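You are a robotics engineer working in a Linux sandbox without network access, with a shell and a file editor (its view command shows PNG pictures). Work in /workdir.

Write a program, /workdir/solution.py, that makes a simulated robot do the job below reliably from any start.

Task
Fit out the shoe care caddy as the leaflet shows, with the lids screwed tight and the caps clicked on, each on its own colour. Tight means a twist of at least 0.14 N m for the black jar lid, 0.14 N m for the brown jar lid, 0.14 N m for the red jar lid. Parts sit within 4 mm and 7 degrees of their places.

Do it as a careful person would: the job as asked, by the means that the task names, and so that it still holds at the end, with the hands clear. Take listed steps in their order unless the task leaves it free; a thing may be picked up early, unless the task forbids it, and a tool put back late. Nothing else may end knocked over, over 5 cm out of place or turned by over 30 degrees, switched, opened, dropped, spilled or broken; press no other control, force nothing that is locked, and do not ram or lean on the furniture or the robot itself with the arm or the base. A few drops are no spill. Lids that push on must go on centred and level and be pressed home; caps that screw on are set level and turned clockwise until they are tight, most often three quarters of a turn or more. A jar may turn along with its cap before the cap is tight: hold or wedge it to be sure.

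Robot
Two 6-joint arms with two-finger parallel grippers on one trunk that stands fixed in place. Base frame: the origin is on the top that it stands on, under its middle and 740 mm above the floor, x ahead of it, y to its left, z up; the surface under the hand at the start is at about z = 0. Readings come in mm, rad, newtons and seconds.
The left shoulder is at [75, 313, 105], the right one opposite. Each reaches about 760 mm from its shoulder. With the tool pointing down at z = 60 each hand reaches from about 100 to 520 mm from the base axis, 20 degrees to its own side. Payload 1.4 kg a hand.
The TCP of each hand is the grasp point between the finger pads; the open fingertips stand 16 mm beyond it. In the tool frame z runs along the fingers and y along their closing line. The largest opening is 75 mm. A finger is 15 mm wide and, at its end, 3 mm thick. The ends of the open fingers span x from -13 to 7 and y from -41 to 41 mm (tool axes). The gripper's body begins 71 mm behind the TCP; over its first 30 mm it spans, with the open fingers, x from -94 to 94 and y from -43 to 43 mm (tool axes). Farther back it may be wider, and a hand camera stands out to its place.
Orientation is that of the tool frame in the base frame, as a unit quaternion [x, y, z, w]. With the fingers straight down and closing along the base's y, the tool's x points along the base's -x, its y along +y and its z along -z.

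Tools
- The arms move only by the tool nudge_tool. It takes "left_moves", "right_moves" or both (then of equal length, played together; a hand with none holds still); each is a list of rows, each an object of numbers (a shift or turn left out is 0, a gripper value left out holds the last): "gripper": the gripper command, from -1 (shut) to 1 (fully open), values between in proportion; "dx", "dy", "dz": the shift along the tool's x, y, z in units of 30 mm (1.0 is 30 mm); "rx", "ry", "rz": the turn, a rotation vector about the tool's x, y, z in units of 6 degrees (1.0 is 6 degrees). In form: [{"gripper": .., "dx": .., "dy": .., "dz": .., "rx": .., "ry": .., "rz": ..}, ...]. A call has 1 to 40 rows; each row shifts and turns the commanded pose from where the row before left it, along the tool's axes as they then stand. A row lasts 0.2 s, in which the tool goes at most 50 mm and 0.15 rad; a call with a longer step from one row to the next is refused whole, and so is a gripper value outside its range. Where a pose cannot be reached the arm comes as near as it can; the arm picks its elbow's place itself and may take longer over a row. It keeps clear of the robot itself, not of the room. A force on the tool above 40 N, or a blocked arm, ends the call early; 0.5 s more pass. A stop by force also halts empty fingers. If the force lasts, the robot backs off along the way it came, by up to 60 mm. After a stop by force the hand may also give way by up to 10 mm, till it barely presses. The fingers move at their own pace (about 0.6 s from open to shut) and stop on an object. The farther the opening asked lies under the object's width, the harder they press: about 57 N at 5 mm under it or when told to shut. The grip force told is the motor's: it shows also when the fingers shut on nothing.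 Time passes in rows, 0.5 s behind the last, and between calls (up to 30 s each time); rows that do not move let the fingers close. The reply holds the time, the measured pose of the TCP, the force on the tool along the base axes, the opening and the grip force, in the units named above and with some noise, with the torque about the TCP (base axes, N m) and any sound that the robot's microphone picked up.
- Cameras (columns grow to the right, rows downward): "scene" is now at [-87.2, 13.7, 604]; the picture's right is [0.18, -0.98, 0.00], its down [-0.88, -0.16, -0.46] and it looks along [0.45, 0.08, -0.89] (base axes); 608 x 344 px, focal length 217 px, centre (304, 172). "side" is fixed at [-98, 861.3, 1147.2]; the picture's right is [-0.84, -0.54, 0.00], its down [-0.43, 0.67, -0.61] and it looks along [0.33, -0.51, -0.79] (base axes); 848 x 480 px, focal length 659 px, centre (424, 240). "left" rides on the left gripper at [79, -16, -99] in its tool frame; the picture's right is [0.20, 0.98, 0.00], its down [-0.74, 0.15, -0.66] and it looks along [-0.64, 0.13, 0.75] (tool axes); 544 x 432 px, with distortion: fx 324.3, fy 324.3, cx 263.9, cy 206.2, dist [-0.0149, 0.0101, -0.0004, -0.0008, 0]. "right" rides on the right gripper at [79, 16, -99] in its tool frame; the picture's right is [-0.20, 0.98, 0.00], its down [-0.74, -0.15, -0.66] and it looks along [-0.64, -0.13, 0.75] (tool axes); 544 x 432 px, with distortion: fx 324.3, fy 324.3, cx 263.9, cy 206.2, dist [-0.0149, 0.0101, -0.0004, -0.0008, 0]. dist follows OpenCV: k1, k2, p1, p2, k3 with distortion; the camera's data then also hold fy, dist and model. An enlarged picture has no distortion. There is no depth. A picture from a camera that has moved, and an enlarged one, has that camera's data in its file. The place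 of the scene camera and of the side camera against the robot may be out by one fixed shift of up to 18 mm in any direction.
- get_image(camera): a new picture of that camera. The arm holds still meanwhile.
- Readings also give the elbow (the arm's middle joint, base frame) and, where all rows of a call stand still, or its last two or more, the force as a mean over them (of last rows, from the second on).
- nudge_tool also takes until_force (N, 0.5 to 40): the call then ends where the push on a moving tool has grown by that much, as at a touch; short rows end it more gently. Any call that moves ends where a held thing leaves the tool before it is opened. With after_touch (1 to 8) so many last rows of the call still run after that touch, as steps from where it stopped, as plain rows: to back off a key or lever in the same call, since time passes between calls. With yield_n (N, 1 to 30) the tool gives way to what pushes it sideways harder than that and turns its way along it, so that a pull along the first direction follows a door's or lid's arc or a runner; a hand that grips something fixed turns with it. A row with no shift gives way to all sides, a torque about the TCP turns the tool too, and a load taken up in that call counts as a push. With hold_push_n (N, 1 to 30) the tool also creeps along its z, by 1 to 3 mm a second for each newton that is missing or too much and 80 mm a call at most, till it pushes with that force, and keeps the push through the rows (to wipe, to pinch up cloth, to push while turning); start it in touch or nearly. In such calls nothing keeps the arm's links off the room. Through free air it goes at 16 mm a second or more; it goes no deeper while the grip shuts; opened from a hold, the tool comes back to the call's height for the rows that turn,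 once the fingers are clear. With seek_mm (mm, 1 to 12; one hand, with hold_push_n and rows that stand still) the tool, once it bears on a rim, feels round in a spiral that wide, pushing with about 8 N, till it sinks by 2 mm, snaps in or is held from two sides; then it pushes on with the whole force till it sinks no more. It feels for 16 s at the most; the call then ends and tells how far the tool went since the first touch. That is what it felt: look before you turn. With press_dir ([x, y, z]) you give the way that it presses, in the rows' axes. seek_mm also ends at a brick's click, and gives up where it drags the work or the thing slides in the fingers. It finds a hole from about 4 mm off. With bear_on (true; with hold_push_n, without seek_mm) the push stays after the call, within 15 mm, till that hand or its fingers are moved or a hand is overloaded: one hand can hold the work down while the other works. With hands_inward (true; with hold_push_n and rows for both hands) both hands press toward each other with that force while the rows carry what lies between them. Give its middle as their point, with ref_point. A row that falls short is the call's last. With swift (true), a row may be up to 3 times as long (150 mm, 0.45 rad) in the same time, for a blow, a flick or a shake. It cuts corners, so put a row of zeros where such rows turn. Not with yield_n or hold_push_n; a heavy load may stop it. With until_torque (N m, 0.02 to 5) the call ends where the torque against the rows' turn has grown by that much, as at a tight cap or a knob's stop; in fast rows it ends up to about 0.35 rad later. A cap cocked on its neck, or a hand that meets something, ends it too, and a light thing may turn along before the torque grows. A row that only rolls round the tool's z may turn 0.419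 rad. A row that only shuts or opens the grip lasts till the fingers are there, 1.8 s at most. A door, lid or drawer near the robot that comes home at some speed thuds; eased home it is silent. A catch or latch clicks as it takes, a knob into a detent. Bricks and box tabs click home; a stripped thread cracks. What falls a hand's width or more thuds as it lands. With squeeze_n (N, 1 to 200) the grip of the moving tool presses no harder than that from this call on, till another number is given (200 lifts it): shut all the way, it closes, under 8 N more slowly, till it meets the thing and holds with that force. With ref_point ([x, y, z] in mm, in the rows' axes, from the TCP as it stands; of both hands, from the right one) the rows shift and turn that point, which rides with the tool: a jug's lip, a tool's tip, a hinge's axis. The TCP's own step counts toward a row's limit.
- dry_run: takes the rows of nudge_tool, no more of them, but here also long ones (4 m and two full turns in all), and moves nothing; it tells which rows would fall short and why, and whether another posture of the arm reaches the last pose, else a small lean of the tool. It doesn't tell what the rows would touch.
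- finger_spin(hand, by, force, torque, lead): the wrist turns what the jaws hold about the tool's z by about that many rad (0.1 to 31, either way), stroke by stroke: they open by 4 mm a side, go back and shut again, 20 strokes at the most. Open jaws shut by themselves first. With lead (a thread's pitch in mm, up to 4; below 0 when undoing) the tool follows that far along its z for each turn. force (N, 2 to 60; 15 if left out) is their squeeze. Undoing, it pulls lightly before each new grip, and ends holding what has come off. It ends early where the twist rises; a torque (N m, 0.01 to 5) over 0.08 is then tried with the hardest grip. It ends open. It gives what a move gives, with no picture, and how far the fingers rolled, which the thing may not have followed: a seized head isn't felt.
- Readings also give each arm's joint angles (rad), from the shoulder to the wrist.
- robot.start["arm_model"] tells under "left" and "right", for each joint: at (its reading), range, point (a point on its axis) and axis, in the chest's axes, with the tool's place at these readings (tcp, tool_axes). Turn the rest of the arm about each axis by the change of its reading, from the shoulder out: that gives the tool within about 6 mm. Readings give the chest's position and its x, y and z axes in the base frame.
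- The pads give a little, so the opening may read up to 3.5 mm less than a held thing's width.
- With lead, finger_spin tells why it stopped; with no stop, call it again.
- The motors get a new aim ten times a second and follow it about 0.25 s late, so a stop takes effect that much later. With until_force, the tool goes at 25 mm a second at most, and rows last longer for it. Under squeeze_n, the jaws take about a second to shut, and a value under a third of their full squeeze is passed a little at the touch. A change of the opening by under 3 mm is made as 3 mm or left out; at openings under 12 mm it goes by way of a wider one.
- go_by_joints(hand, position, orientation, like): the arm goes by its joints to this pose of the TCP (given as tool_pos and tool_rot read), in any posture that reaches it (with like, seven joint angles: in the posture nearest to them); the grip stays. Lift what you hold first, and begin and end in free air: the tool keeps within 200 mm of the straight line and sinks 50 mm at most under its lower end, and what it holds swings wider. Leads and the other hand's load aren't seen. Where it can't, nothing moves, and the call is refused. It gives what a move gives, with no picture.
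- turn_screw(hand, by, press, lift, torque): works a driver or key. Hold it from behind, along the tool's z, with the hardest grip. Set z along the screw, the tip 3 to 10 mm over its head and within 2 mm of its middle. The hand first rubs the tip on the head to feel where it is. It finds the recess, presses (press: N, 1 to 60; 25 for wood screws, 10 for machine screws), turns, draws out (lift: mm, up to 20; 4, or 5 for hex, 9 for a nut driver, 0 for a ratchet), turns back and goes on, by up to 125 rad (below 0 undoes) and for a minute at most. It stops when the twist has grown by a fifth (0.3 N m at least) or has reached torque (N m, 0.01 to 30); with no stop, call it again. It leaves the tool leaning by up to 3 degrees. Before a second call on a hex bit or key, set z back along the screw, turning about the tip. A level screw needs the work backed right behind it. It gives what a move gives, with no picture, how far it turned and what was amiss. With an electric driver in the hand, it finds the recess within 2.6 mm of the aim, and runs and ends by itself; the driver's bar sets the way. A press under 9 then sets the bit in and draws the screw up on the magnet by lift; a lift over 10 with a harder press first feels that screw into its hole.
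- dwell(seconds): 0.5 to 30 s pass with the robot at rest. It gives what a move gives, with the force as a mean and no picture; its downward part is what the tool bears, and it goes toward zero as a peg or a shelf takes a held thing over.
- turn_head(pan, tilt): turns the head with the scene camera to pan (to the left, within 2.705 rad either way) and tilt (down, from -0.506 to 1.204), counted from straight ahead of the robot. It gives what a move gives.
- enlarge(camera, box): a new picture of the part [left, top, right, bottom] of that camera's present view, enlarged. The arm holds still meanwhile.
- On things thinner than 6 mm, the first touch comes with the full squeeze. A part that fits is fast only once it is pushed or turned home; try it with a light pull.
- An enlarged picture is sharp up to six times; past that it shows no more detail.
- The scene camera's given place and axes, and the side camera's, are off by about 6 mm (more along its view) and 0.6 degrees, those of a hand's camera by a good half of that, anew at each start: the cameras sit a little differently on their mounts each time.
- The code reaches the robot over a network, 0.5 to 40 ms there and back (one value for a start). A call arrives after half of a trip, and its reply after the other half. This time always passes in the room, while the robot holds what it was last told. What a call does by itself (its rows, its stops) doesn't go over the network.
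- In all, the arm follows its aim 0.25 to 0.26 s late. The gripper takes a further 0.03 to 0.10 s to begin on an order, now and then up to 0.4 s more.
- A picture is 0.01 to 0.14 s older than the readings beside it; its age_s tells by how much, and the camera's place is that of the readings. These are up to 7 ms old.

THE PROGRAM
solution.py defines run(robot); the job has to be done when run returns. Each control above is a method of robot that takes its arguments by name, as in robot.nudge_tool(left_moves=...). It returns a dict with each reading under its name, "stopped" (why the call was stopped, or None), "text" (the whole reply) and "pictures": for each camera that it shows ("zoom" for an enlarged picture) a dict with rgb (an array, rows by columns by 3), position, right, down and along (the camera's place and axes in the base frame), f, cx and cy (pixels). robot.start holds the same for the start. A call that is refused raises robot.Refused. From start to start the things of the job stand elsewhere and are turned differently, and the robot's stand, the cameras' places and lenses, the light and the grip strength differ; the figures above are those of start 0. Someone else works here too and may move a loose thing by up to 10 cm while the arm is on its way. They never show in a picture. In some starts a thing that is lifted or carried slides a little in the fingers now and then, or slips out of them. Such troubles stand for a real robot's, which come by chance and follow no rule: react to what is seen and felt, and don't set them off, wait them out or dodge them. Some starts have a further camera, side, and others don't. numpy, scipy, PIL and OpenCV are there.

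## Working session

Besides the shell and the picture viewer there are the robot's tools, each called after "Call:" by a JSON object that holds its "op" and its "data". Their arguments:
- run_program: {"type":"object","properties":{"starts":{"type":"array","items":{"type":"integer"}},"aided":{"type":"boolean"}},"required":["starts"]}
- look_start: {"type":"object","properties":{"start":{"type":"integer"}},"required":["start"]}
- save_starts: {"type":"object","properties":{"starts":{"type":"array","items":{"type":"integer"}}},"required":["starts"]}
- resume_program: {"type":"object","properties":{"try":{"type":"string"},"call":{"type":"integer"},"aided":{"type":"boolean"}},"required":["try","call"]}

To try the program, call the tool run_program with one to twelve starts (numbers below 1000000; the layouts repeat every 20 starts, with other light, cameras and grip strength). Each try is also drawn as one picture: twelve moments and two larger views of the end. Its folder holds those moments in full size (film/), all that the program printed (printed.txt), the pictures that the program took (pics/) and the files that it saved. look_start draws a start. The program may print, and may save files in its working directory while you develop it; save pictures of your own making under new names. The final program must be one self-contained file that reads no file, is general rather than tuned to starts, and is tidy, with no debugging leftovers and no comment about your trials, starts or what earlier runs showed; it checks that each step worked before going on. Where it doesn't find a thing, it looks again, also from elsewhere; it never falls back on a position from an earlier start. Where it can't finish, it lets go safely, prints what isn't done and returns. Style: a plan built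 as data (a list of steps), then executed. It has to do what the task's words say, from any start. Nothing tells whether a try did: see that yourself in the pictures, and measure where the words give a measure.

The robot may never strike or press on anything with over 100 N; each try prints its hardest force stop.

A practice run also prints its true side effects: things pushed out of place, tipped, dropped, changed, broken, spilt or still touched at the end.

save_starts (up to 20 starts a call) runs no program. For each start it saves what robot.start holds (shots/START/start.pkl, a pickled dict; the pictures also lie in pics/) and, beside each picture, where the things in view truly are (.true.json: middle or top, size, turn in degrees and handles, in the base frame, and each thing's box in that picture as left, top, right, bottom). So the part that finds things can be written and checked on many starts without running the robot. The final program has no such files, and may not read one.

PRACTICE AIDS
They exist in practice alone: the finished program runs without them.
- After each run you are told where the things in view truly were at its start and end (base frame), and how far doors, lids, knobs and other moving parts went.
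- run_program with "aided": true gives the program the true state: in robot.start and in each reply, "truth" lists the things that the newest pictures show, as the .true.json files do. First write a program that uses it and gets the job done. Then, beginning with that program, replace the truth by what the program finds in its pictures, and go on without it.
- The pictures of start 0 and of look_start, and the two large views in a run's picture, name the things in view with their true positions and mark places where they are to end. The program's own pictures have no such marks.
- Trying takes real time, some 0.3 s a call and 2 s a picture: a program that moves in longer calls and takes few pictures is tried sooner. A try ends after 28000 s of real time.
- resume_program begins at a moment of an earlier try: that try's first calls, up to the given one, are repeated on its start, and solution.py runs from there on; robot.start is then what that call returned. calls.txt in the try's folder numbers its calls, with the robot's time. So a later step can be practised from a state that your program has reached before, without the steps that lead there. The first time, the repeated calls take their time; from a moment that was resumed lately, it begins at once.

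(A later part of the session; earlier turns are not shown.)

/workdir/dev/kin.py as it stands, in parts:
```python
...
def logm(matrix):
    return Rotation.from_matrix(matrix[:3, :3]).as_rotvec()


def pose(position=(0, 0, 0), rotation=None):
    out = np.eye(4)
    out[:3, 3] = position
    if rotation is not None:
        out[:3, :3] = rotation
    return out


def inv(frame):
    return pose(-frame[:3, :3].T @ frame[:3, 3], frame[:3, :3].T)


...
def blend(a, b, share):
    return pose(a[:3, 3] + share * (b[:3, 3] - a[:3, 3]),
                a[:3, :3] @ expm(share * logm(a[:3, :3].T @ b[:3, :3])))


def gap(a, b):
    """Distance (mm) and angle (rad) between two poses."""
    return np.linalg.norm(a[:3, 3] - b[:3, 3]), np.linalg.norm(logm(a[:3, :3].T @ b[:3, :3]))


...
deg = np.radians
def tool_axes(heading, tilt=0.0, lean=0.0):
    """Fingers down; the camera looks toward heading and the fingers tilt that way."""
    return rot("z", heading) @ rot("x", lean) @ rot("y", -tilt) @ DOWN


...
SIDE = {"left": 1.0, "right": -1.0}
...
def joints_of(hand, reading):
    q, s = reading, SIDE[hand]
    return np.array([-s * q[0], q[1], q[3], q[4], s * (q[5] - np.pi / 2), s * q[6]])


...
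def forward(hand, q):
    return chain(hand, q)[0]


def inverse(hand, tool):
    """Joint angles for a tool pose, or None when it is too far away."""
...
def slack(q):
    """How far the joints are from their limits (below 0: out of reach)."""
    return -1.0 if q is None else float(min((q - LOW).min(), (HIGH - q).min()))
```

```bash
cd /workdir; cat > dev/basic.py <<'E'
import sys, pickle, time, cv2
sys.path.insert(0,'/workdir/dev')
from kin import *
np.set_printoptions(precision=2,suppress=True,linewidth=170)
class Bot:
    def __init__(s, robot):
        s.robot=robot; s.r=robot.start; s.cmd={h:s.tool(h) for h in SIDE}; s.log=[]
    def q(s,h): 
        q=inverse(h,s.tool(h))
        return joints_of(h,s.r[h+'_joint angles'])
    def tool(s,h): return pose(s.r[h+'_tool_pos'],Rotation.from_quat(s.r[h+'_tool_rot']).as_matrix())
    def rows(s,start,path,mm=40,rad=0.13):
        out=[];cur=start
        for T in path:
            d,a=gap(cur,T); n=max(1,int(np.ceil(max(d/mm,a/rad))))
            prev=cur
            for k in range(1,n+1):
                nxt=blend(cur,T,k/n); D=inv(prev)@nxt; v=np.degrees(logm(D))/6; t=D[:3,3]/30
                out.append(dict(dx=float(t[0]),dy=float(t[1]),dz=float(t[2]),rx=float(v[0]),ry=float(v[1]),rz=float(v[2])));prev=nxt
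            cur=T
        return out
    def go(s,paths,grip=None,mm=40,rad=0.13,**kw):
        rows={h:s.rows(s.cmd[h],p,mm,rad) for h,p in paths.items()}
        n=max(len(r) for r in rows.values())
        for h,r in rows.items():
            r+= [dict() for _ in range(n-len(r))]
            if grip is not None: r[0]['gripper']=grip
        for k in range(0,n,40):
            s.r=s.robot.nudge_tool(**{h+'_moves':r[k:k+40] for h,r in rows.items()},**kw)
        for h,p in paths.items():
            s.cmd[h]=p[-1]
            if s.r['stopped'] or 'out of reach' in s.r['text']:
                print('STOP',s.r['stopped'],[l for l in s.r['text'].split('\n') if 'reach' in l]); s.cmd[h]=s.tool(h)
        return s.r
    def jpath(s,h,q1,q0=None):
        if q0 is None:
            q0=inverse(h,s.cmd[h])
        n=1
        while True:
            P=[forward(h,q0+(q1-q0)*k/n) for k in range(n+1)]
            if all(gap(a,b)[0]<40 and gap(a,b)[1]<0.13 for a,b in zip(P,P[1:])): return P[1:]
            n+=1
    def snap(s,cam,box=None,tag=''):
        r=s.robot.get_image(camera=cam) if box is None else s.robot.enlarge(camera=cam,box=box)
        p=dict(r['pictures'][cam if box is None else 'zoom'])
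        p['png']=cv2.imencode('.png',p.pop('rgb'))[1]
        p.update(cam=cam,tag=tag,box=box,read={k:v for k,v in s.r.items() if k not in('pictures','text','arm_model','truth')},cmd=dict(s.cmd),truth=r.get('truth'))
        s.log.append(p); return p
    def dump(s): pickle.dump(s.log,open('log.pkl','wb'))
    def show(s,tag,h):
        r=s.r; print(tag,r['clock'],np.array(r[h+'_tool_pos']),'err',s.tool(h)[:3,3]-s.cmd[h][:3,3],'F',np.array(r[h+'_force']),'M',np.array(r[h+'_moment']),r[h+'_grip_width'],r[h+'_finger_force'],r['stopped'])
E
cat > solution.py <<'E'
import sys
sys.path.insert(0,'/workdir/dev')
from basic import *
def run(robot):
    t0=time.time()
    b=Bot(robot)
    truth={t['name']:t for t in (robot.start['truth']['things'] if isinstance(robot.start['truth'],dict) else robot.start['truth'])}
    c=np.array(truth['shoe care caddy']['centre'])
    def hi(h,az,r=300,z=240,t=25):
        return inverse(h,pose([60+r*np.cos(az),300*SIDE[h]+r*np.sin(az),z],tool_axes(az,deg(t))))
    P={}
    for h in SIDE:
        q0=inverse(h,b.cmd[h]); q1=hi(h,q0[0]); q2=hi(h,SIDE[h]*deg(80),r=220)
        P[h]=b.jpath(h,q1)+b.jpath(h,q2,q1)
    b.go(P)
    b.r=robot.turn_head(pan=0.0,tilt=1.0)
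    p=b.snap('scene',tag='wide')
    def box(p,pt,zoom):
        d=np.array(pt)-p['position']; z=d@p['along']; u=p['cx']+p['f']*(d@p['right'])/z; v=p['cy']+p['f']*(d@p['down'])/z
        w=304*p['f']/zoom;hh=172*p['f']/zoom
        return [float(u-w),float(v-hh),float(u+w),float(v+hh)]
    b.snap('scene',box(p,c,700),tag='caddy')
    b.snap('scene',box(p,[380,-260,20],640),tag='right')
    b.snap('scene',box(p,[350,400,20],640),tag='left')
    b.snap('scene',box(p,[600,80,150],800),tag='leaf')
    print('t',time.time()-t0)
    rng=np.random.default_rng(int(c[0]+c[1]))
    for h in ['left','right']:
        b.go({h:b.jpath(h,hi(h,0))})
        k=0
        while k<9:
            tgt=c+[rng.uniform(-80,80),rng.uniform(-80,80),0] if k>1 else np.array([350,400 if h=='left' else -260,0.])+[rng.uniform(-40,40),rng.uniform(-40,40),0]
            head=rng.uniform(-np.pi,np.pi); tilt=deg(rng.uniform(-10,25))
            back=rng.uniform(-10,110)
            T=pose([tgt[0]-back*np.cos(head),tgt[1]-back*np.sin(head),rng.uniform(110,190) if k>1 else rng.uniform(165,210)],tool_axes(head,tilt))
            q=inverse(h,T)
            if slack(q)<0.02 or T[0,3]<150 or T[0,3]>430: continue
            path=b.jpath(h,q)
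            if any(x[2,3]<(105 if np.hypot(*(x[:2,3]-c[:2]))<130 and abs(x[1,3]-c[1])<100 else 160) for x in path):
                if rng.random()<0.002: b.go({h:b.jpath(h,hi(h,inverse(h,b.cmd[h])[0]))})
                continue
            b.go({h:path}); b.show(f'{h}{k}',h)
            b.snap(h,tag='cal' if k>1 else 'mat'); k+=1
        q1=hi(h,inverse(h,b.cmd[h])[0])
        b.go({h:b.jpath(h,q1)+b.jpath(h,hi(h,SIDE[h]*deg(80),r=220),q1)})
    b.dump()
    print('t',time.time()-t0)
E
```

```text
(no output)
```

Call:
{"op": "run_program", "data": {"starts": [0,1,2,4,26], "aided": true}}

```text
start 0: the program ran to its end; ended at 61 s after 47 calls; force stops 0; side effects: none; picture: runs/004_start0/film.png
truly, at the start (base frame, mm): shoe care caddy middle [399.0, 109.0, 25.0], turned 93.0 degrees; slotted divider middle [387.0, 433.0, 29.0], turned -90.0 degrees; slotted divider middle [332.0, 433.0, 29.0], turned -90.0 degrees; handle panel middle [442.0, 433.0, 66.0], turned -90.0 degrees; black dauber middle [265.0, 468.0, 64.0], turned -90.0 degrees; brown dauber middle [265.0, 398.0, 64.0], turned -90.0 degrees; red dauber middle [265.0, 538.0, 64.0], turned -90.0 degrees; shoe horn middle [265.0, 333.0, 64.0], turned -90.0 degrees; black polish jar middle [362.0, -98.0, 31.0], turned -90.0 degrees; brown polish jar middle [363.0, -181.0, 31.0], turned -90.0 degrees; red polish jar middle [381.0, -285.0, 31.0], turned -166.0 degrees; white cleaner bottle middle [464.0, -206.0, 55.0], turned 8.0 degrees; blue gloss bottle middle [448.0, -271.0, 55.0], turned -90.0 degrees; black jar lid middle [264.0, -188.0, 16.0], turned -77.0 degrees; brown jar lid middle [245.0, -287.0, 13.0], turned -87.0 degrees; red jar lid middle [279.0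, -99.0, 16.0], turned -90.0 degrees
truly, at the end (base frame, mm): shoe care caddy middle [399.0, 109.0, 25.0], turned 93.0 degrees; slotted divider middle [387.0, 433.0, 29.0], turned -90.0 degrees; slotted divider middle [332.0, 433.0, 29.0], turned -90.0 degrees; handle panel middle [442.0, 433.0, 66.0], turned -90.0 degrees; black dauber middle [265.0, 468.0, 64.0], turned -90.0 degrees; brown dauber middle [265.0, 398.0, 64.0], turned -90.0 degrees; red dauber middle [265.0, 538.0, 64.0], turned -90.0 degrees; shoe horn middle [265.0, 333.0, 64.0], turned -90.0 degrees; black polish jar middle [362.0, -98.0, 31.0], turned -90.0 degrees; brown polish jar middle [363.0, -181.0, 31.0], turned -90.0 degrees; red polish jar middle [381.0, -285.0, 31.0], turned -166.0 degrees; white cleaner bottle middle [464.0, -206.0, 55.0], turned 8.0 degrees; blue gloss bottle middle [448.0, -271.0, 55.0], turned -90.0 degrees; black jar lid middle [264.0, -188.0, 16.0], turned -77.0 degrees; brown jar lid middle [245.0, -287.0, 13.0], turned -87.0 degrees; red jar lid middle [279.0, -99.0, 16.0], turned -90.0 degrees
t 9.094716310501099
left0 10.2 [373.3 380.9 192.3] err [ 0.67 -1.61  0.85] F [-1.   0.1 -0.1] M [-0.02  0.01  0.  ] 74.9 0.0 None
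left1 12.2 [307.  368.6 172.1] err [0.26 0.12 0.58] F [1.4 0.6 1.3] M [-0.01  0.02  0.05] 74.9 0.1 None
left2 14.6 [329.3  69.5 146.5] err [-1.58 -0.47 -1.93] F [-1.2  0.9  0.6] M [-0.02  0.   -0.04] 74.9 0.0 None
left3 16.8 [318.1 147.  183.7] err [ 0.54  0.25 -0.73] F [ 0.9 -1.2  0.1] M [-0.01  0.03  0.02] 74.9 0.0 None
left4 18.2 [387.5  82.9 110.6] err [-1.54  1.28  0.41] F [ 1.3 -0.7  1.3] M [ 0.01 -0.03 -0.01] 74.9 0.0 None
left5 20.2 [405.3 128.8 129.5] err [ 0.33  0.04 -0.96] F [-1.6 -0.2 -0.2] M [0.   0.01 0.02] 74.9 0.2 None
left6 22.8 [365.2  96.9 128.1] err [ 1.3   0.87 -1.37] F [-2.3  0.7 -1.1] M [-0.02  0.02 -0.02] 74.9 0.0 None
left7 25.0 [409.4 114.9 117. ] err [ 0.42  0.41 -1.22] F [ 0.9 -0.3 -1.6] M [-0.02  0.01  0.02] 74.9 0.2 None
left8 28.2 [379.4 176.  109.8] err [ 1.14  0.35 -0.57] F [ 1.5 -0.3  0.7] M [ 0.02 -0.01  0.04] 74.9 0.1 None
right0 38.6 [ 341.1 -375.2  174.8] err [ 0.33  0.59 -0.86] F [ 0.6 -0.7  0.3] M [-0.03 -0.03 -0.03] 74.9 0.1 None
right1 42.4 [ 241.1 -291.8  170.3] err [ 0.6  -0.22 -0.47] F [-0.1  0.3  0.3] M [-0.02 -0.02  0.03] 74.9 0.1 None
right2 46.0 [283.6 127.6 112.1] err [0.82 1.6  1.28] F [-2.  -3.4 -1.8] M [ 0.04 -0.02  0.02] 74.9 0.1 None
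right3 47.4 [341.1  40.8 182.8] err [-0.75  0.29 -0.75] F [2.  3.1 0.2] M [ 0.01  0.02 -0.01] 74.9 0.1 None
right4 48.3 [329.8  29.9 155. ] err [-1.38 -0.42 -0.91] F [0.5 2.2 1.6] M [-0.01 -0.02 -0.01] 74.9 0.1 None
right5 49.9 [324.7  68.2 118.1] err [ 2.18  1.31 -0.14] F [-1.8 -3.3 -1.4] M [ 0.05 -0.01 -0.01] 74.9 0.0 None
right6 52.5 [319.1  66.3 150.6] err [ 1.05  0.11 -0.02] F [1.3 1.4 0.9] M [0.04 0.03 0.03] 74.9 0.1 None
right7 53.6 [401.2  26.2 155.4] err [-0.26 -0.39  0.66] F [-1.6 -2.5 -0.2] M [-0.02 -0.02 -0.05] 74.9 0.0 None
right8 56.2 [342.6  41.1 147.6] err [ 0.91 -0.7  -0.29] F [-0.5 -2.  -0.3] M [-0.01 -0.01  0.  ] 74.9 0.0 None
t 100.11075162887573

start 1: the program ran to its end; ended at 70 s after 47 calls; force stops 0; side effects: none; picture: runs/004_start1/film.png
truly, at the start (base frame, mm): shoe care caddy middle [251.0, 55.0, 25.0], turned 170.0 degrees; slotted divider middle [387.0, 333.0, 29.0], turned -90.0 degrees; slotted divider middle [332.0, 333.0, 29.0], turned -90.0 degrees; handle panel middle [442.0, 333.0, 66.0], turned -90.0 degrees; black dauber middle [265.0, 368.0, 64.0], turned -90.0 degrees; brown dauber middle [265.0, 298.0, 64.0], turned -90.0 degrees; red dauber middle [265.0, 438.0, 64.0], turned -90.0 degrees; shoe horn middle [265.0, 233.0, 64.0], turned -90.0 degrees; black polish jar middle [342.0, -215.0, 31.0], turned -93.0 degrees; brown polish jar middle [338.0, -298.0, 31.0], turned -93.0 degrees; red polish jar middle [333.0, -381.0, 31.0], turned -93.0 degrees; white cleaner bottle middle [397.0, -324.0, 55.0], turned -115.0 degrees; blue gloss bottle middle [430.0, -414.0, 55.0], turned 160.0 degrees; black jar lid middle [230.0, -298.0, 16.0], turned -135.0 degrees; brown jar lid middle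 [250.0, -376.0, 16.0], turned -93.0 degrees; red jar lid middle [259.0, -211.0, 16.0], turned -93.0 degrees
truly, at the end (base frame, mm): shoe care caddy middle [251.0, 55.0, 25.0], turned 170.0 degrees; slotted divider middle [387.0, 333.0, 29.0], turned -90.0 degrees; slotted divider middle [332.0, 333.0, 29.0], turned -90.0 degrees; handle panel middle [442.0, 333.0, 66.0], turned -90.0 degrees; black dauber middle [265.0, 368.0, 64.0], turned -90.0 degrees; brown dauber middle [265.0, 298.0, 64.0], turned -90.0 degrees; red dauber middle [265.0, 438.0, 64.0], turned -90.0 degrees; shoe horn middle [265.0, 233.0, 64.0], turned -90.0 degrees; black polish jar middle [342.0, -215.0, 31.0], turned -93.0 degrees; brown polish jar middle [338.0, -298.0, 31.0], turned -93.0 degrees; red polish jar middle [333.0, -381.0, 31.0], turned -93.0 degrees; white cleaner bottle middle [397.0, -324.0, 55.0], turned -115.0 degrees; blue gloss bottle middle [430.0, -414.0, 55.0], turned 160.0 degrees; black jar lid middle [230.0, -298.0, 16.0], turned -135.0 degrees; brown jar lid middle [250.0, -376.0, 16.0], turned -93.0 degrees; red jar lid middle [259.0, -211.0, 16.0], turned -93.0 degrees
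t 9.85477876663208
left0 9.5 [301.5 442.2 174.6] err [-1.66 -0.02  0.71] F [ 1.2 -0.2  0.9] M [0.02 0.03 0.03] 75.0 0.0 None
left1 11.2 [296.7 430.2 195.2] err [-0.85 -0.28  0.54] F [1.1 0.7 2. ] M [ 0.02  0.02 -0.01] 75.0 0.0 None
left2 14.2 [260.1  43.4 139.8] err [-1.19 -1.5  -0.6 ] F [-1.5  0.4 -2. ] M [ 0.   -0.01 -0.02] 75.0 0.0 None
left3 17.6 [198.2  25.4 141.7] err [ 0.81 -0.74  0.06] F [-0.5  2.  -1.3] M [0.02 0.   0.01] 75.0 0.1 None
left4 19.4 [258.6  92.3 119.8] err [-0.62 -0.54 -1.  ] F [ 0.5 -0.7  1.3] M [0.01 0.01 0.06] 75.0 0.0 None
left5 20.8 [176.1 155.9 172. ] err [ 0.04 -0.69 -0.2 ] F [-1.4  0.5  0.7] M [ 0.02 -0.03 -0.01] 75.0 0.1 None
left6 23.9 [287.9 124.6 121.5] err [-0.74  0.25  0.16] F [ 0.5 -0.7  0.8] M [0.   0.   0.01] 75.0 0.1 None
left7 29.9 [269.1  11.8 124.5] err [-0.9  -0.02 -1.67] F [ 2.  -2.5 -0.1] M [-0.02  0.03  0.  ] 75.0 0.0 None
left8 31.3 [262.9  70.3 164.5] err [-1.1  -0.81 -0.49] F [ 0.5 -1.9 -0.4] M [ 0.05 -0.01 -0.02] 75.0 0.0 None
right0 42.1 [ 242.7 -219.1  187.8] err [-1.    1.22  1.86] F [ 1.9 -0.5  0.2] M [0.02 0.01 0.01] 75.0 0.2 None
right1 43.1 [ 292.3 -232.2  195.5] err [-0.74  0.55  1.49] F [-0.9 -0.2 -1. ] M [ 0.02  0.02 -0.01] 75.0 0.0 None
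right2 45.3 [257.4  15.5 162.7] err [-0.52 -0.25  1.22] F [-1.1 -2.3 -2. ] M [ 0.01 -0.01  0.03] 75.0 0.1 None
right3 46.5 [207.6  96.1 149.4] err [-0.23  1.8   0.4 ] F [-0.1 -2.  -1.4] M [ 0.01  0.01 -0.01] 75.0 0.0 None
right4 48.9 [263.1 -13.1 129.5] err [ 0.24  0.51 -0.95] F [0.3 0.7 0. ] M [-0.02  0.   -0.02] 75.0 0.0 None
right5 52.1 [239.6  23.1 119.3] err [ 0.44 -0.18 -0.5 ] F [-0.4 -1.  -0.7] M [ 0.03 -0.01  0.  ] 75.0 0.0 None
right6 54.6 [193.9  84.9 127.8] err [ 0.77  0.13 -0.49] F [-0.3  1.7  1.3] M [-0.02  0.04 -0.01] 75.0 0.1 None
right7 57.6 [289.2  24.3 143.8] err [-0.34  1.46  0.07] F [-1.2 -1.3 -0.5] M [ 0.   -0.01 -0.01] 75.0 0.1 None
right8 62.7 [265.5  21.8 114.7] err [-0.81 -0.23 -0.49] F [1.2 0.6 0.1] M [0.01 0.03 0.02] 75.0 0.0 None
t 111.93737626075745

start 2: the program crashed; ended at 5 s after 7 calls; force stops 0; side effects: none; picture: runs/004_start2/film.png
truly, at the start (base frame, mm): shoe care caddy middle [279.0, 7.0, 25.0], turned 29.0 degrees; slotted divider middle [376.0, 336.0, 29.0], turned -92.0 degrees; slotted divider middle [321.0, 338.0, 29.0], turned -92.0 degrees; handle panel middle [431.0, 334.0, 66.0], turned -92.0 degrees; black dauber middle [255.0, 375.0, 64.0], turned -92.0 degrees; brown dauber middle [253.0, 305.0, 64.0], turned -92.0 degrees; red dauber middle [257.0, 445.0, 64.0], turned -92.0 degrees; shoe horn middle [251.0, 240.0, 64.0], turned -92.0 degrees; black polish jar middle [362.0, -198.0, 31.0], turned -136.0 degrees; brown polish jar middle [371.0, -291.0, 31.0], turned 150.0 degrees; red polish jar middle [349.0, -396.0, 31.0], turned 122.0 degrees; white cleaner bottle middle [432.0, -325.0, 55.0], turned -90.0 degrees; blue gloss bottle middle [455.0, -373.0, 55.0], turned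 114.0 degrees; black jar lid middle [289.0, -309.0, 16.0], turned -23.0 degrees; brown jar lid middle [243.0, -410.0, 14.0], turned -89.0 degrees; red jar lid middle [264.0, -212.0, 16.0], turned -90.0 degrees
truly, at the end (base frame, mm): shoe care caddy middle [279.0, 7.0, 25.0], turned 29.0 degrees; slotted divider middle [376.0, 336.0, 29.0], turned -92.0 degrees; slotted divider middle [321.0, 338.0, 29.0], turned -92.0 degrees; handle panel middle [431.0, 334.0, 66.0], turned -92.0 degrees; black dauber middle [255.0, 375.0, 64.0], turned -92.0 degrees; brown dauber middle [253.0, 305.0, 64.0], turned -92.0 degrees; red dauber middle [257.0, 445.0, 64.0], turned -92.0 degrees; shoe horn middle [251.0, 240.0, 64.0], turned -92.0 degrees; black polish jar middle [362.0, -198.0, 31.0], turned -136.0 degrees; brown polish jar middle [371.0, -291.0, 31.0], turned 150.0 degrees; red polish jar middle [349.0, -396.0, 31.0], turned 122.0 degrees; white cleaner bottle middle [432.0, -325.0, 55.0], turned -90.0 degrees; blue gloss bottle middle [455.0, -373.0, 55.0], turned 114.0 degrees; black jar lid middle [289.0, -309.0, 16.0], turned -23.0 degrees; brown jar lid middle [243.0, -410.0, 14.0], turned -89.0 degrees; red jar lid middle [264.0, -212.0, 16.0], turned -90.0 degrees
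Traceback (most recent call last):
  File "solution.py", line 25, in run
    b.snap('scene',box(p,[600,80,150],800),tag='leaf')
    ~~~~~~^^^^^^^^^^^^^^^^^^^^^^^^^^^^^^^^^^^^^^^^^^^^
  File "/workdir/dev/basic.py", line 44, in snap
    r=s.robot.get_image(camera=cam) if box is None else s.robot.enlarge(camera=cam,box=box)
                                                        ~~~~~~~~~~~~~~~^^^^^^^^^^^^^^^^^^^^
Refused: -2.5753236143187195 is not a number from 0 to 344

start 4: the program ran to its end; ended at 59 s after 47 calls; force stops 0; side effects: none; picture: runs/004_start4/film.png
truly, at the start (base frame, mm): shoe care caddy middle [281.0, 137.0, 25.0], turned 176.0 degrees; slotted divider middle [387.0, 433.0, 29.0], turned -90.0 degrees; slotted divider middle [332.0, 433.0, 29.0], turned -90.0 degrees; handle panel middle [442.0, 433.0, 66.0], turned -90.0 degrees; black dauber middle [265.0, 468.0, 64.0], turned -90.0 degrees; brown dauber middle [265.0, 398.0, 64.0], turned -90.0 degrees; red dauber middle [265.0, 538.0, 64.0], turned -90.0 degrees; shoe horn middle [265.0, 333.0, 64.0], turned -90.0 degrees; black polish jar middle [358.0, -122.0, 31.0], turned -123.0 degrees; brown polish jar middle [347.0, -195.0, 31.0], turned -90.0 degrees; red polish jar middle [347.0, -278.0, 31.0], turned -90.0 degrees; white cleaner bottle middle [432.0, -225.0, 55.0], turned -90.0 degrees; blue gloss bottle middle [521.0, -307.0, 15.0], turned 89.0 degrees; black jar lid middle [264.0, -195.0, 16.0], turned -90.0 degrees; brown jar lid middle [244.0, -273.0, 16.0], turned 11.0 degrees; red jar lid middle [229.0, -114.0, 16.0], turned 71.0 degrees
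truly, at the end (base frame, mm): shoe care caddy middle [281.0, 137.0, 25.0], turned 176.0 degrees; slotted divider middle [387.0, 433.0, 29.0], turned -90.0 degrees; slotted divider middle [332.0, 433.0, 29.0], turned -90.0 degrees; handle panel middle [442.0, 433.0, 66.0], turned -90.0 degrees; black dauber middle [265.0, 468.0, 64.0], turned -90.0 degrees; brown dauber middle [265.0, 398.0, 64.0], turned -90.0 degrees; red dauber middle [265.0, 538.0, 64.0], turned -90.0 degrees; shoe horn middle [265.0, 333.0, 64.0], turned -90.0 degrees; black polish jar middle [358.0, -122.0, 31.0], turned -123.0 degrees; brown polish jar middle [347.0, -195.0, 31.0], turned -90.0 degrees; red polish jar middle [347.0, -278.0, 31.0], turned -90.0 degrees; white cleaner bottle middle [432.0, -225.0, 55.0], turned -90.0 degrees; blue gloss bottle middle [521.0, -307.0, 15.0], turned 89.0 degrees; black jar lid middle [264.0, -195.0, 16.0], turned -90.0 degrees; brown jar lid middle [244.0, -273.0, 16.0], turned 11.0 degrees; red jar lid middle [229.0, -114.0, 16.0], turned 71.0 degrees
t 8.673650979995728
left0 9.2 [234.3 396.6 174.1] err [-0.94 -2.51 -1.3 ] F [1.2 1.4 0.3] M [0.02 0.03 0.04] 74.9 0.1 None
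left1 10.4 [339.  403.5 203.5] err [ 1.76 -1.43 -1.32] F [-1.1 -1.5 -1.1] M [ 0.02  0.03 -0.02] 74.9 0.0 None
left2 12.6 [247.1 166.6 173.4] err [-0.42  0.33 -0.08] F [ 0.5 -1.   1.7] M [ 0.03  0.04 -0.05] 74.9 0.1 None
left3 13.9 [247.  181.5 175.7] err [ 1.01 -0.92 -0.61] F [-1.3 -0.5 -1.1] M [-0.02 -0.02  0.01] 74.9 0.1 None
left4 16.7 [250.1 186.9 133.2] err [ 0.15  0.12 -0.07] F [ 1.1 -0.1  1.4] M [0.   0.01 0.01] 74.9 0.0 None
left5 20.0 [184.7  55.7 130.8] err [ 1.13 -0.95 -0.76] F [ 0.   1.1 -0.2] M [ 0.02  0.   -0.02] 74.9 0.2 None
left6 21.8 [208.7 105.  113.6] err [ 1.57 -1.25  0.42] F [ 0.5 -0.5  0.1] M [-0.01  0.03  0.02] 74.9 0.0 None
left7 24.4 [228.2 118.6 175. ] err [ 1.2  -1.34 -0.63] F [-0.5 -0.2 -2. ] M [0.   0.02 0.05] 74.9 0.0 None
left8 25.9 [347.5 217.4 187.1] err [ 0.61  1.16 -0.68] F [-2.  -1.  -2.1] M [ 0.01 -0.04  0.04] 74.9 0.0 None
right0 36.5 [ 302.6 -209.1  172.5] err [ 0.37  0.41 -0.27] F [0.  0.1 0.5] M [ 0.04 -0.02 -0.01] 74.9 0.1 None
right1 38.0 [ 271.8 -197.9  168.4] err [-0.11 -0.79 -0.13] F [1.  0.6 0.6] M [ 0.01  0.04 -0.02] 74.9 0.2 None
right2 40.6 [211.   21.2 170.3] err [-1.71 -0.12  1.11] F [-0.4 -2.  -0.8] M [ 0.01 -0.01  0.01] 74.9 0.1 None
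right3 43.4 [259.   34.9 167.2] err [ 0.   -0.81  0.86] F [-0.8 -2.5 -2.2] M [ 0.03 -0.02  0.  ] 74.9 0.1 None
right4 44.6 [295.1  23.7 165.8] err [-0.02 -0.02  0.27] F [-1.5 -2.3 -1.5] M [-0.01 -0.04  0.  ] 74.9 0.1 None
right5 46.7 [222.9  96.8 152.3] err [-0.55 -0.2  -1.02] F [-0.5 -0.9 -0.7] M [0.04 0.01 0.02] 74.9 0.1 None
right6 48.5 [202.6 114.7 136.1] err [ 0.61 -0.48  0.61] F [ 0.8  0.7 -0.5] M [ 0.    0.   -0.06] 74.9 0.1 None
right7 51.4 [250.2  76.9 124.1] err [-0.78  0.44 -0.73] F [-0.3 -0.6 -0.3] M [0.02 0.04 0.01] 74.9 0.1 None
right8 52.8 [177.7 113.4 151.9] err [ 1.1   0.59 -1.02] F [-0.5 -2.  -1.8] M [0.03 0.   0.03] 74.9 0.0 None
t 95.67526936531067

start 26: the simulator could not run this start; take another
```

```bash
cd /workdir; ls runs; tail -qn1 runs/*/printed.txt
```

```text
002_start1
003_start1
004_start0
004_start1
004_start2
004_start4
(344, 608, 3) 686.6 None
Refused: it found no way there; nothing moved
t 100.11075162887573
t 111.93737626075745
Refused: -2.5753236143187195 is not a number from 0 to 344
t 95.67526936531067
```

```bash
cd /workdir; cat > dev/mont.py <<'E'
import sys,pickle,cv2,numpy as np
def load(d):
    L=pickle.load(open(f'/workdir/runs/{d}/log.pkl','rb'))
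    for p in L: p['rgb']=cv2.imdecode(p['png'],1)
    return L
def montage(ims,cols,path='/workdir/pics/m.png',scale=1.0,labels=None,rgb=True):
    ims=[cv2.resize(i,None,fx=scale,fy=scale,interpolation=cv2.INTER_AREA if scale<1 else cv2.INTER_CUBIC) for i in ims]
    H=max(i.shape[0] for i in ims);W=max(i.shape[1] for i in ims)
    rows=(len(ims)+cols-1)//cols
    out=np.zeros((rows*H,cols*W,3),np.uint8)
    for k,i in enumerate(ims):
        i=np.ascontiguousarray(i[:,:,::-1] if rgb else i)
        if labels is not None: cv2.putText(i,str(labels[k]),(4,18),0,0.55,(0,255,0),2)
        out[k//cols*H:k//cols*H+i.shape[0],k%cols*W:k%cols*W+i.shape[1]]=i
    cv2.imwrite(path,out)
if __name__=='__main__':
    L=load(sys.argv[1]); idx=eval(sys.argv[2])
    montage([L[i]['rgb'] for i in idx],int(sys.argv[3]),scale=float(sys.argv[4]) if len(sys.argv)>4 else 1,labels=[f"{i} {L[i]['tag']}" for i in idx])
E
python3 dev/mont.py 004_start1 "[0,1,2,3,5,7,8,9,14,15,16,17]" 3
```

```text
(no output)
```

View /workdir/pics/m.png

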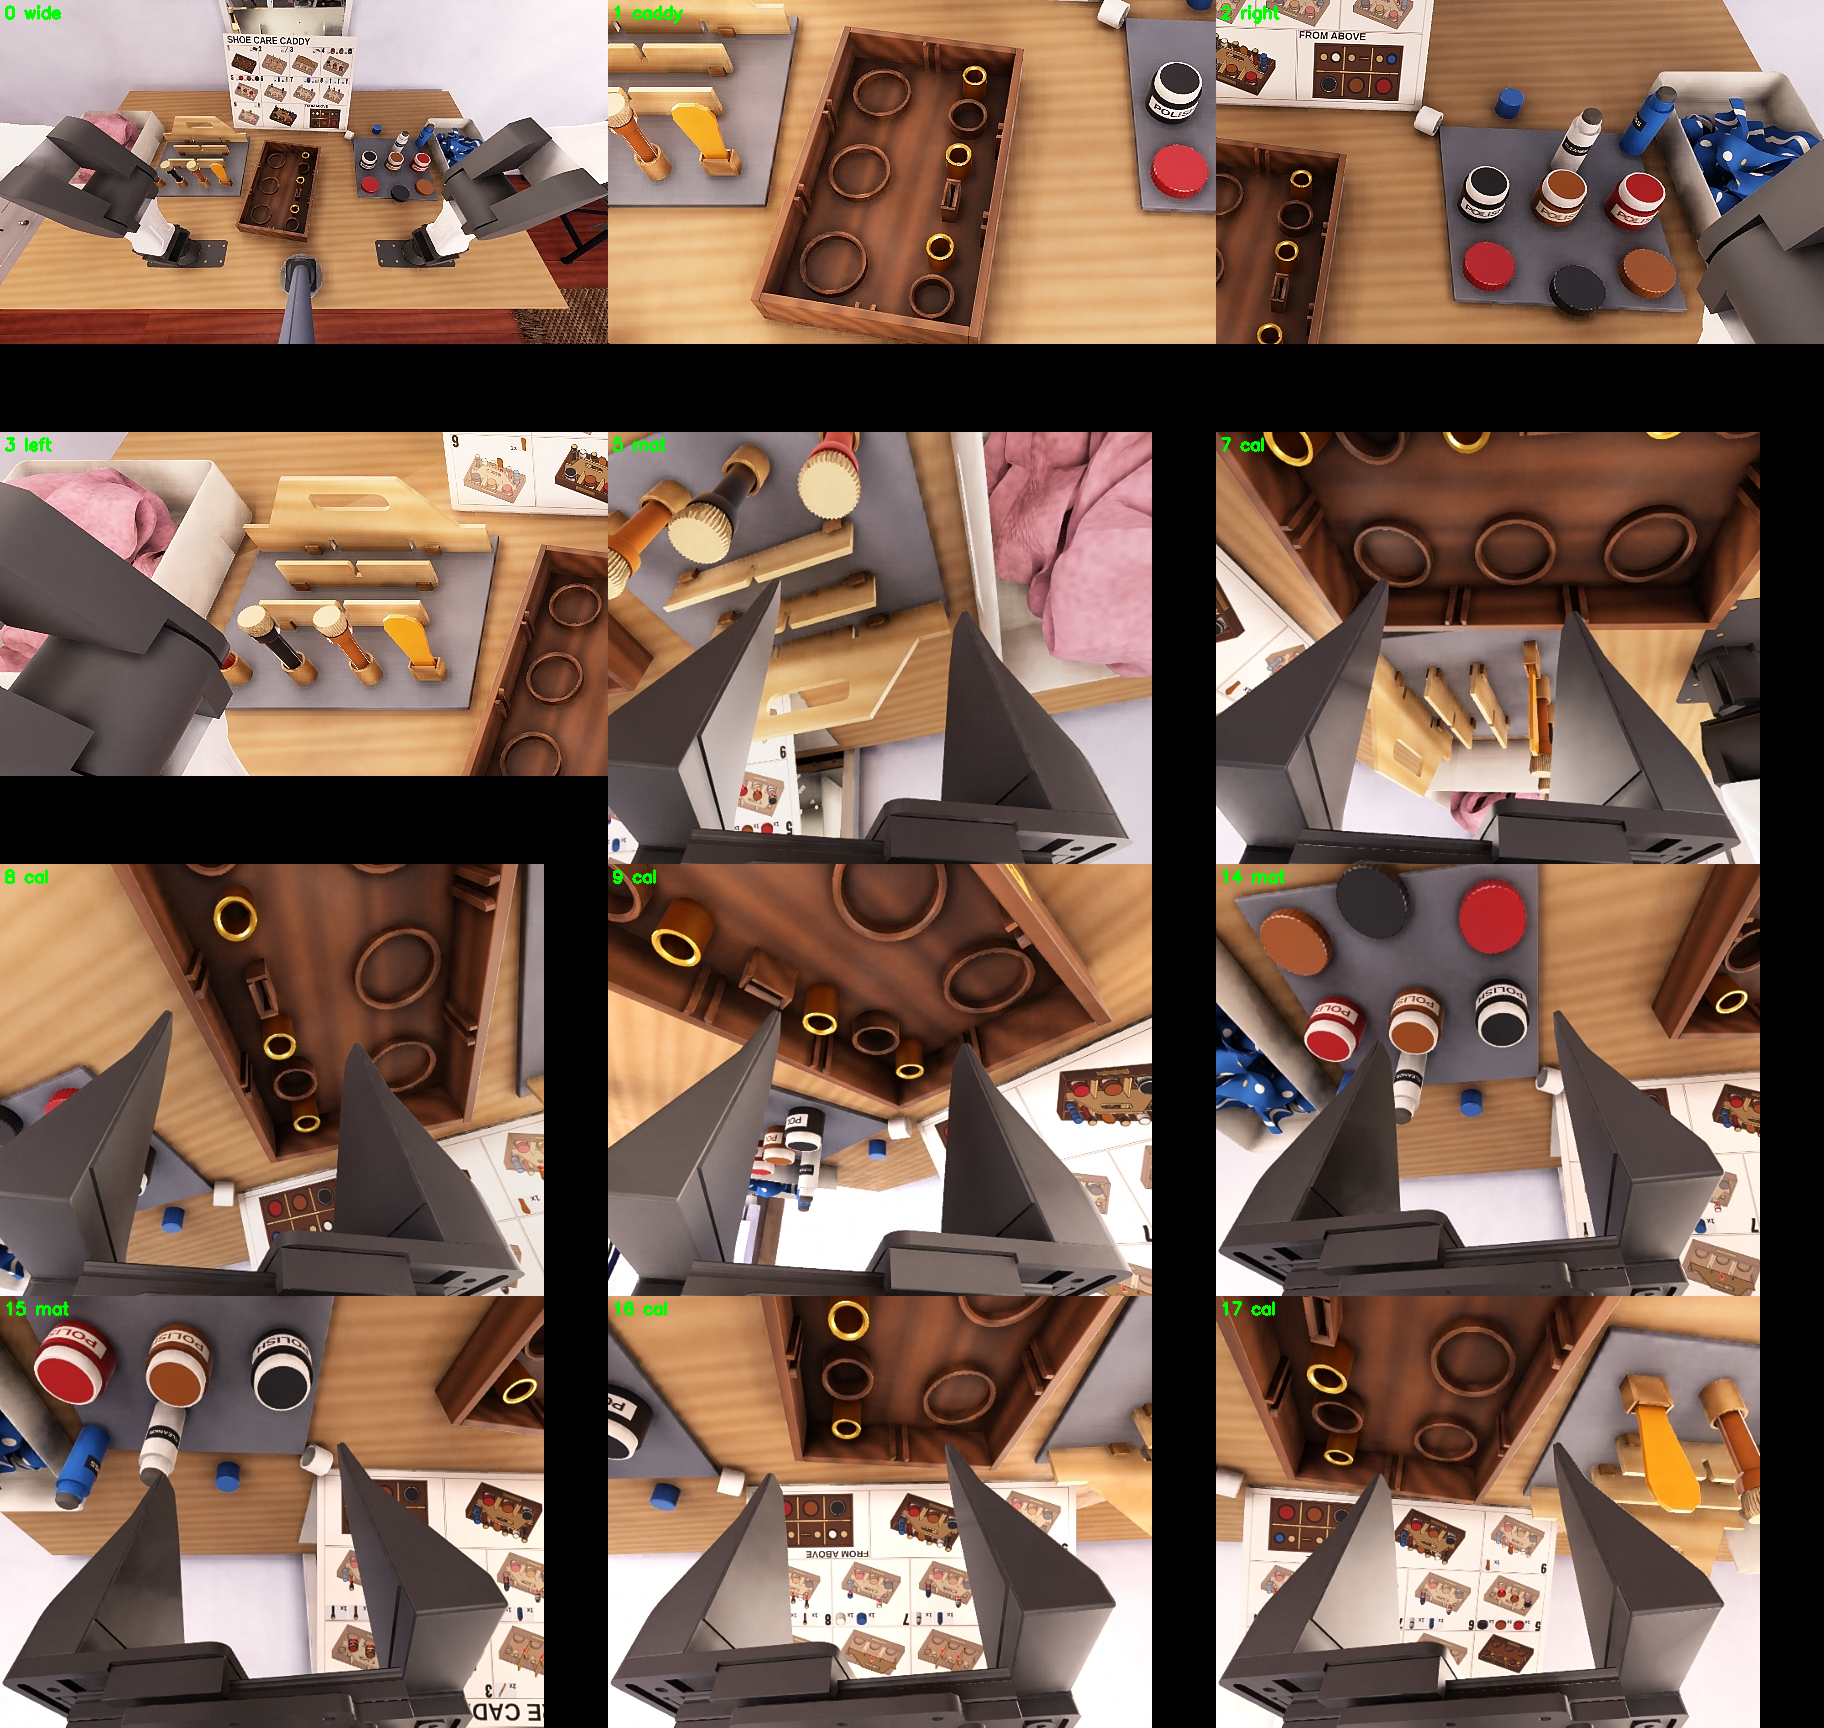

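```bash
cd /workdir; cat >> dev/basic.py <<'E'
def box(p,pt,zoom,W=608,H=344):
    d=np.array(pt)-p['position']; z=d@p['along']; u=p['cx']+p['f']*(d@p['right'])/z; v=p['cy']+p['f']*(d@p['down'])/z
    w=W/2*p['f']/zoom;hh=H/2*p['f']/zoom
    u=np.clip(u,w,W-w);v=np.clip(v,hh,H-hh)
    return [float(u-w),float(v-hh),float(u+w),float(v+hh)]
def hi(h,az,r=300,z=240,t=25):
    return inverse(h,pose([60+r*np.cos(az),300*SIDE[h]+r*np.sin(az),z],tool_axes(az,deg(t))))
def things(r):
    t=r['truth']; t=t['things'] if isinstance(t,dict) else t
    out={}
    for x in t: out[x['name']+('2' if x['name'] in out else '')]=x
    return out
def park(b):
    P={}
    for h in SIDE:
        q0=inverse(h,b.cmd[h]); q1=hi(h,q0[0]); q2=hi(h,SIDE[h]*deg(95),r=400,z=230,t=25)
        P[h]=b.jpath(h,q1)+b.jpath(h,q2,q1)
    b.go(P)
E
cat > solution.py <<'E'
import sys
sys.path.insert(0,'/workdir/dev')
from basic import *
def run(robot):
    b=Bot(robot)
    T=things(robot.start)
    c=np.array(T['shoe care caddy']['centre'])
    park(b)
    b.r=robot.turn_head(pan=0.0,tilt=1.0)
    p=b.snap('scene',tag='wide')
    b.snap('scene',box(p,c,650),tag='caddy')
    j=np.array(T['black polish jar']['centre']);
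    b.snap('scene',box(p,[380,-260,20],600),tag='right')
    b.snap('scene',box(p,[350,400,20],600),tag='left')
    b.snap('scene',box(p,[600,80,150],800),tag='leaf')
    for x in (270,400,520):
        for y in (-140,-330):
            b.snap('scene',box(p,[x,y,20],1200),tag='rz')
    for n in ['handle panel','slotted divider','brown dauber','red dauber']:
        if n in T: b.snap('scene',box(p,T[n]['centre'],1200),tag=n)
    for s in (-1,1):
        b.snap('scene',box(p,c+[s*60,0,0],1200),tag='cz')
    b.dump()
E
```

```text
(no output)
```

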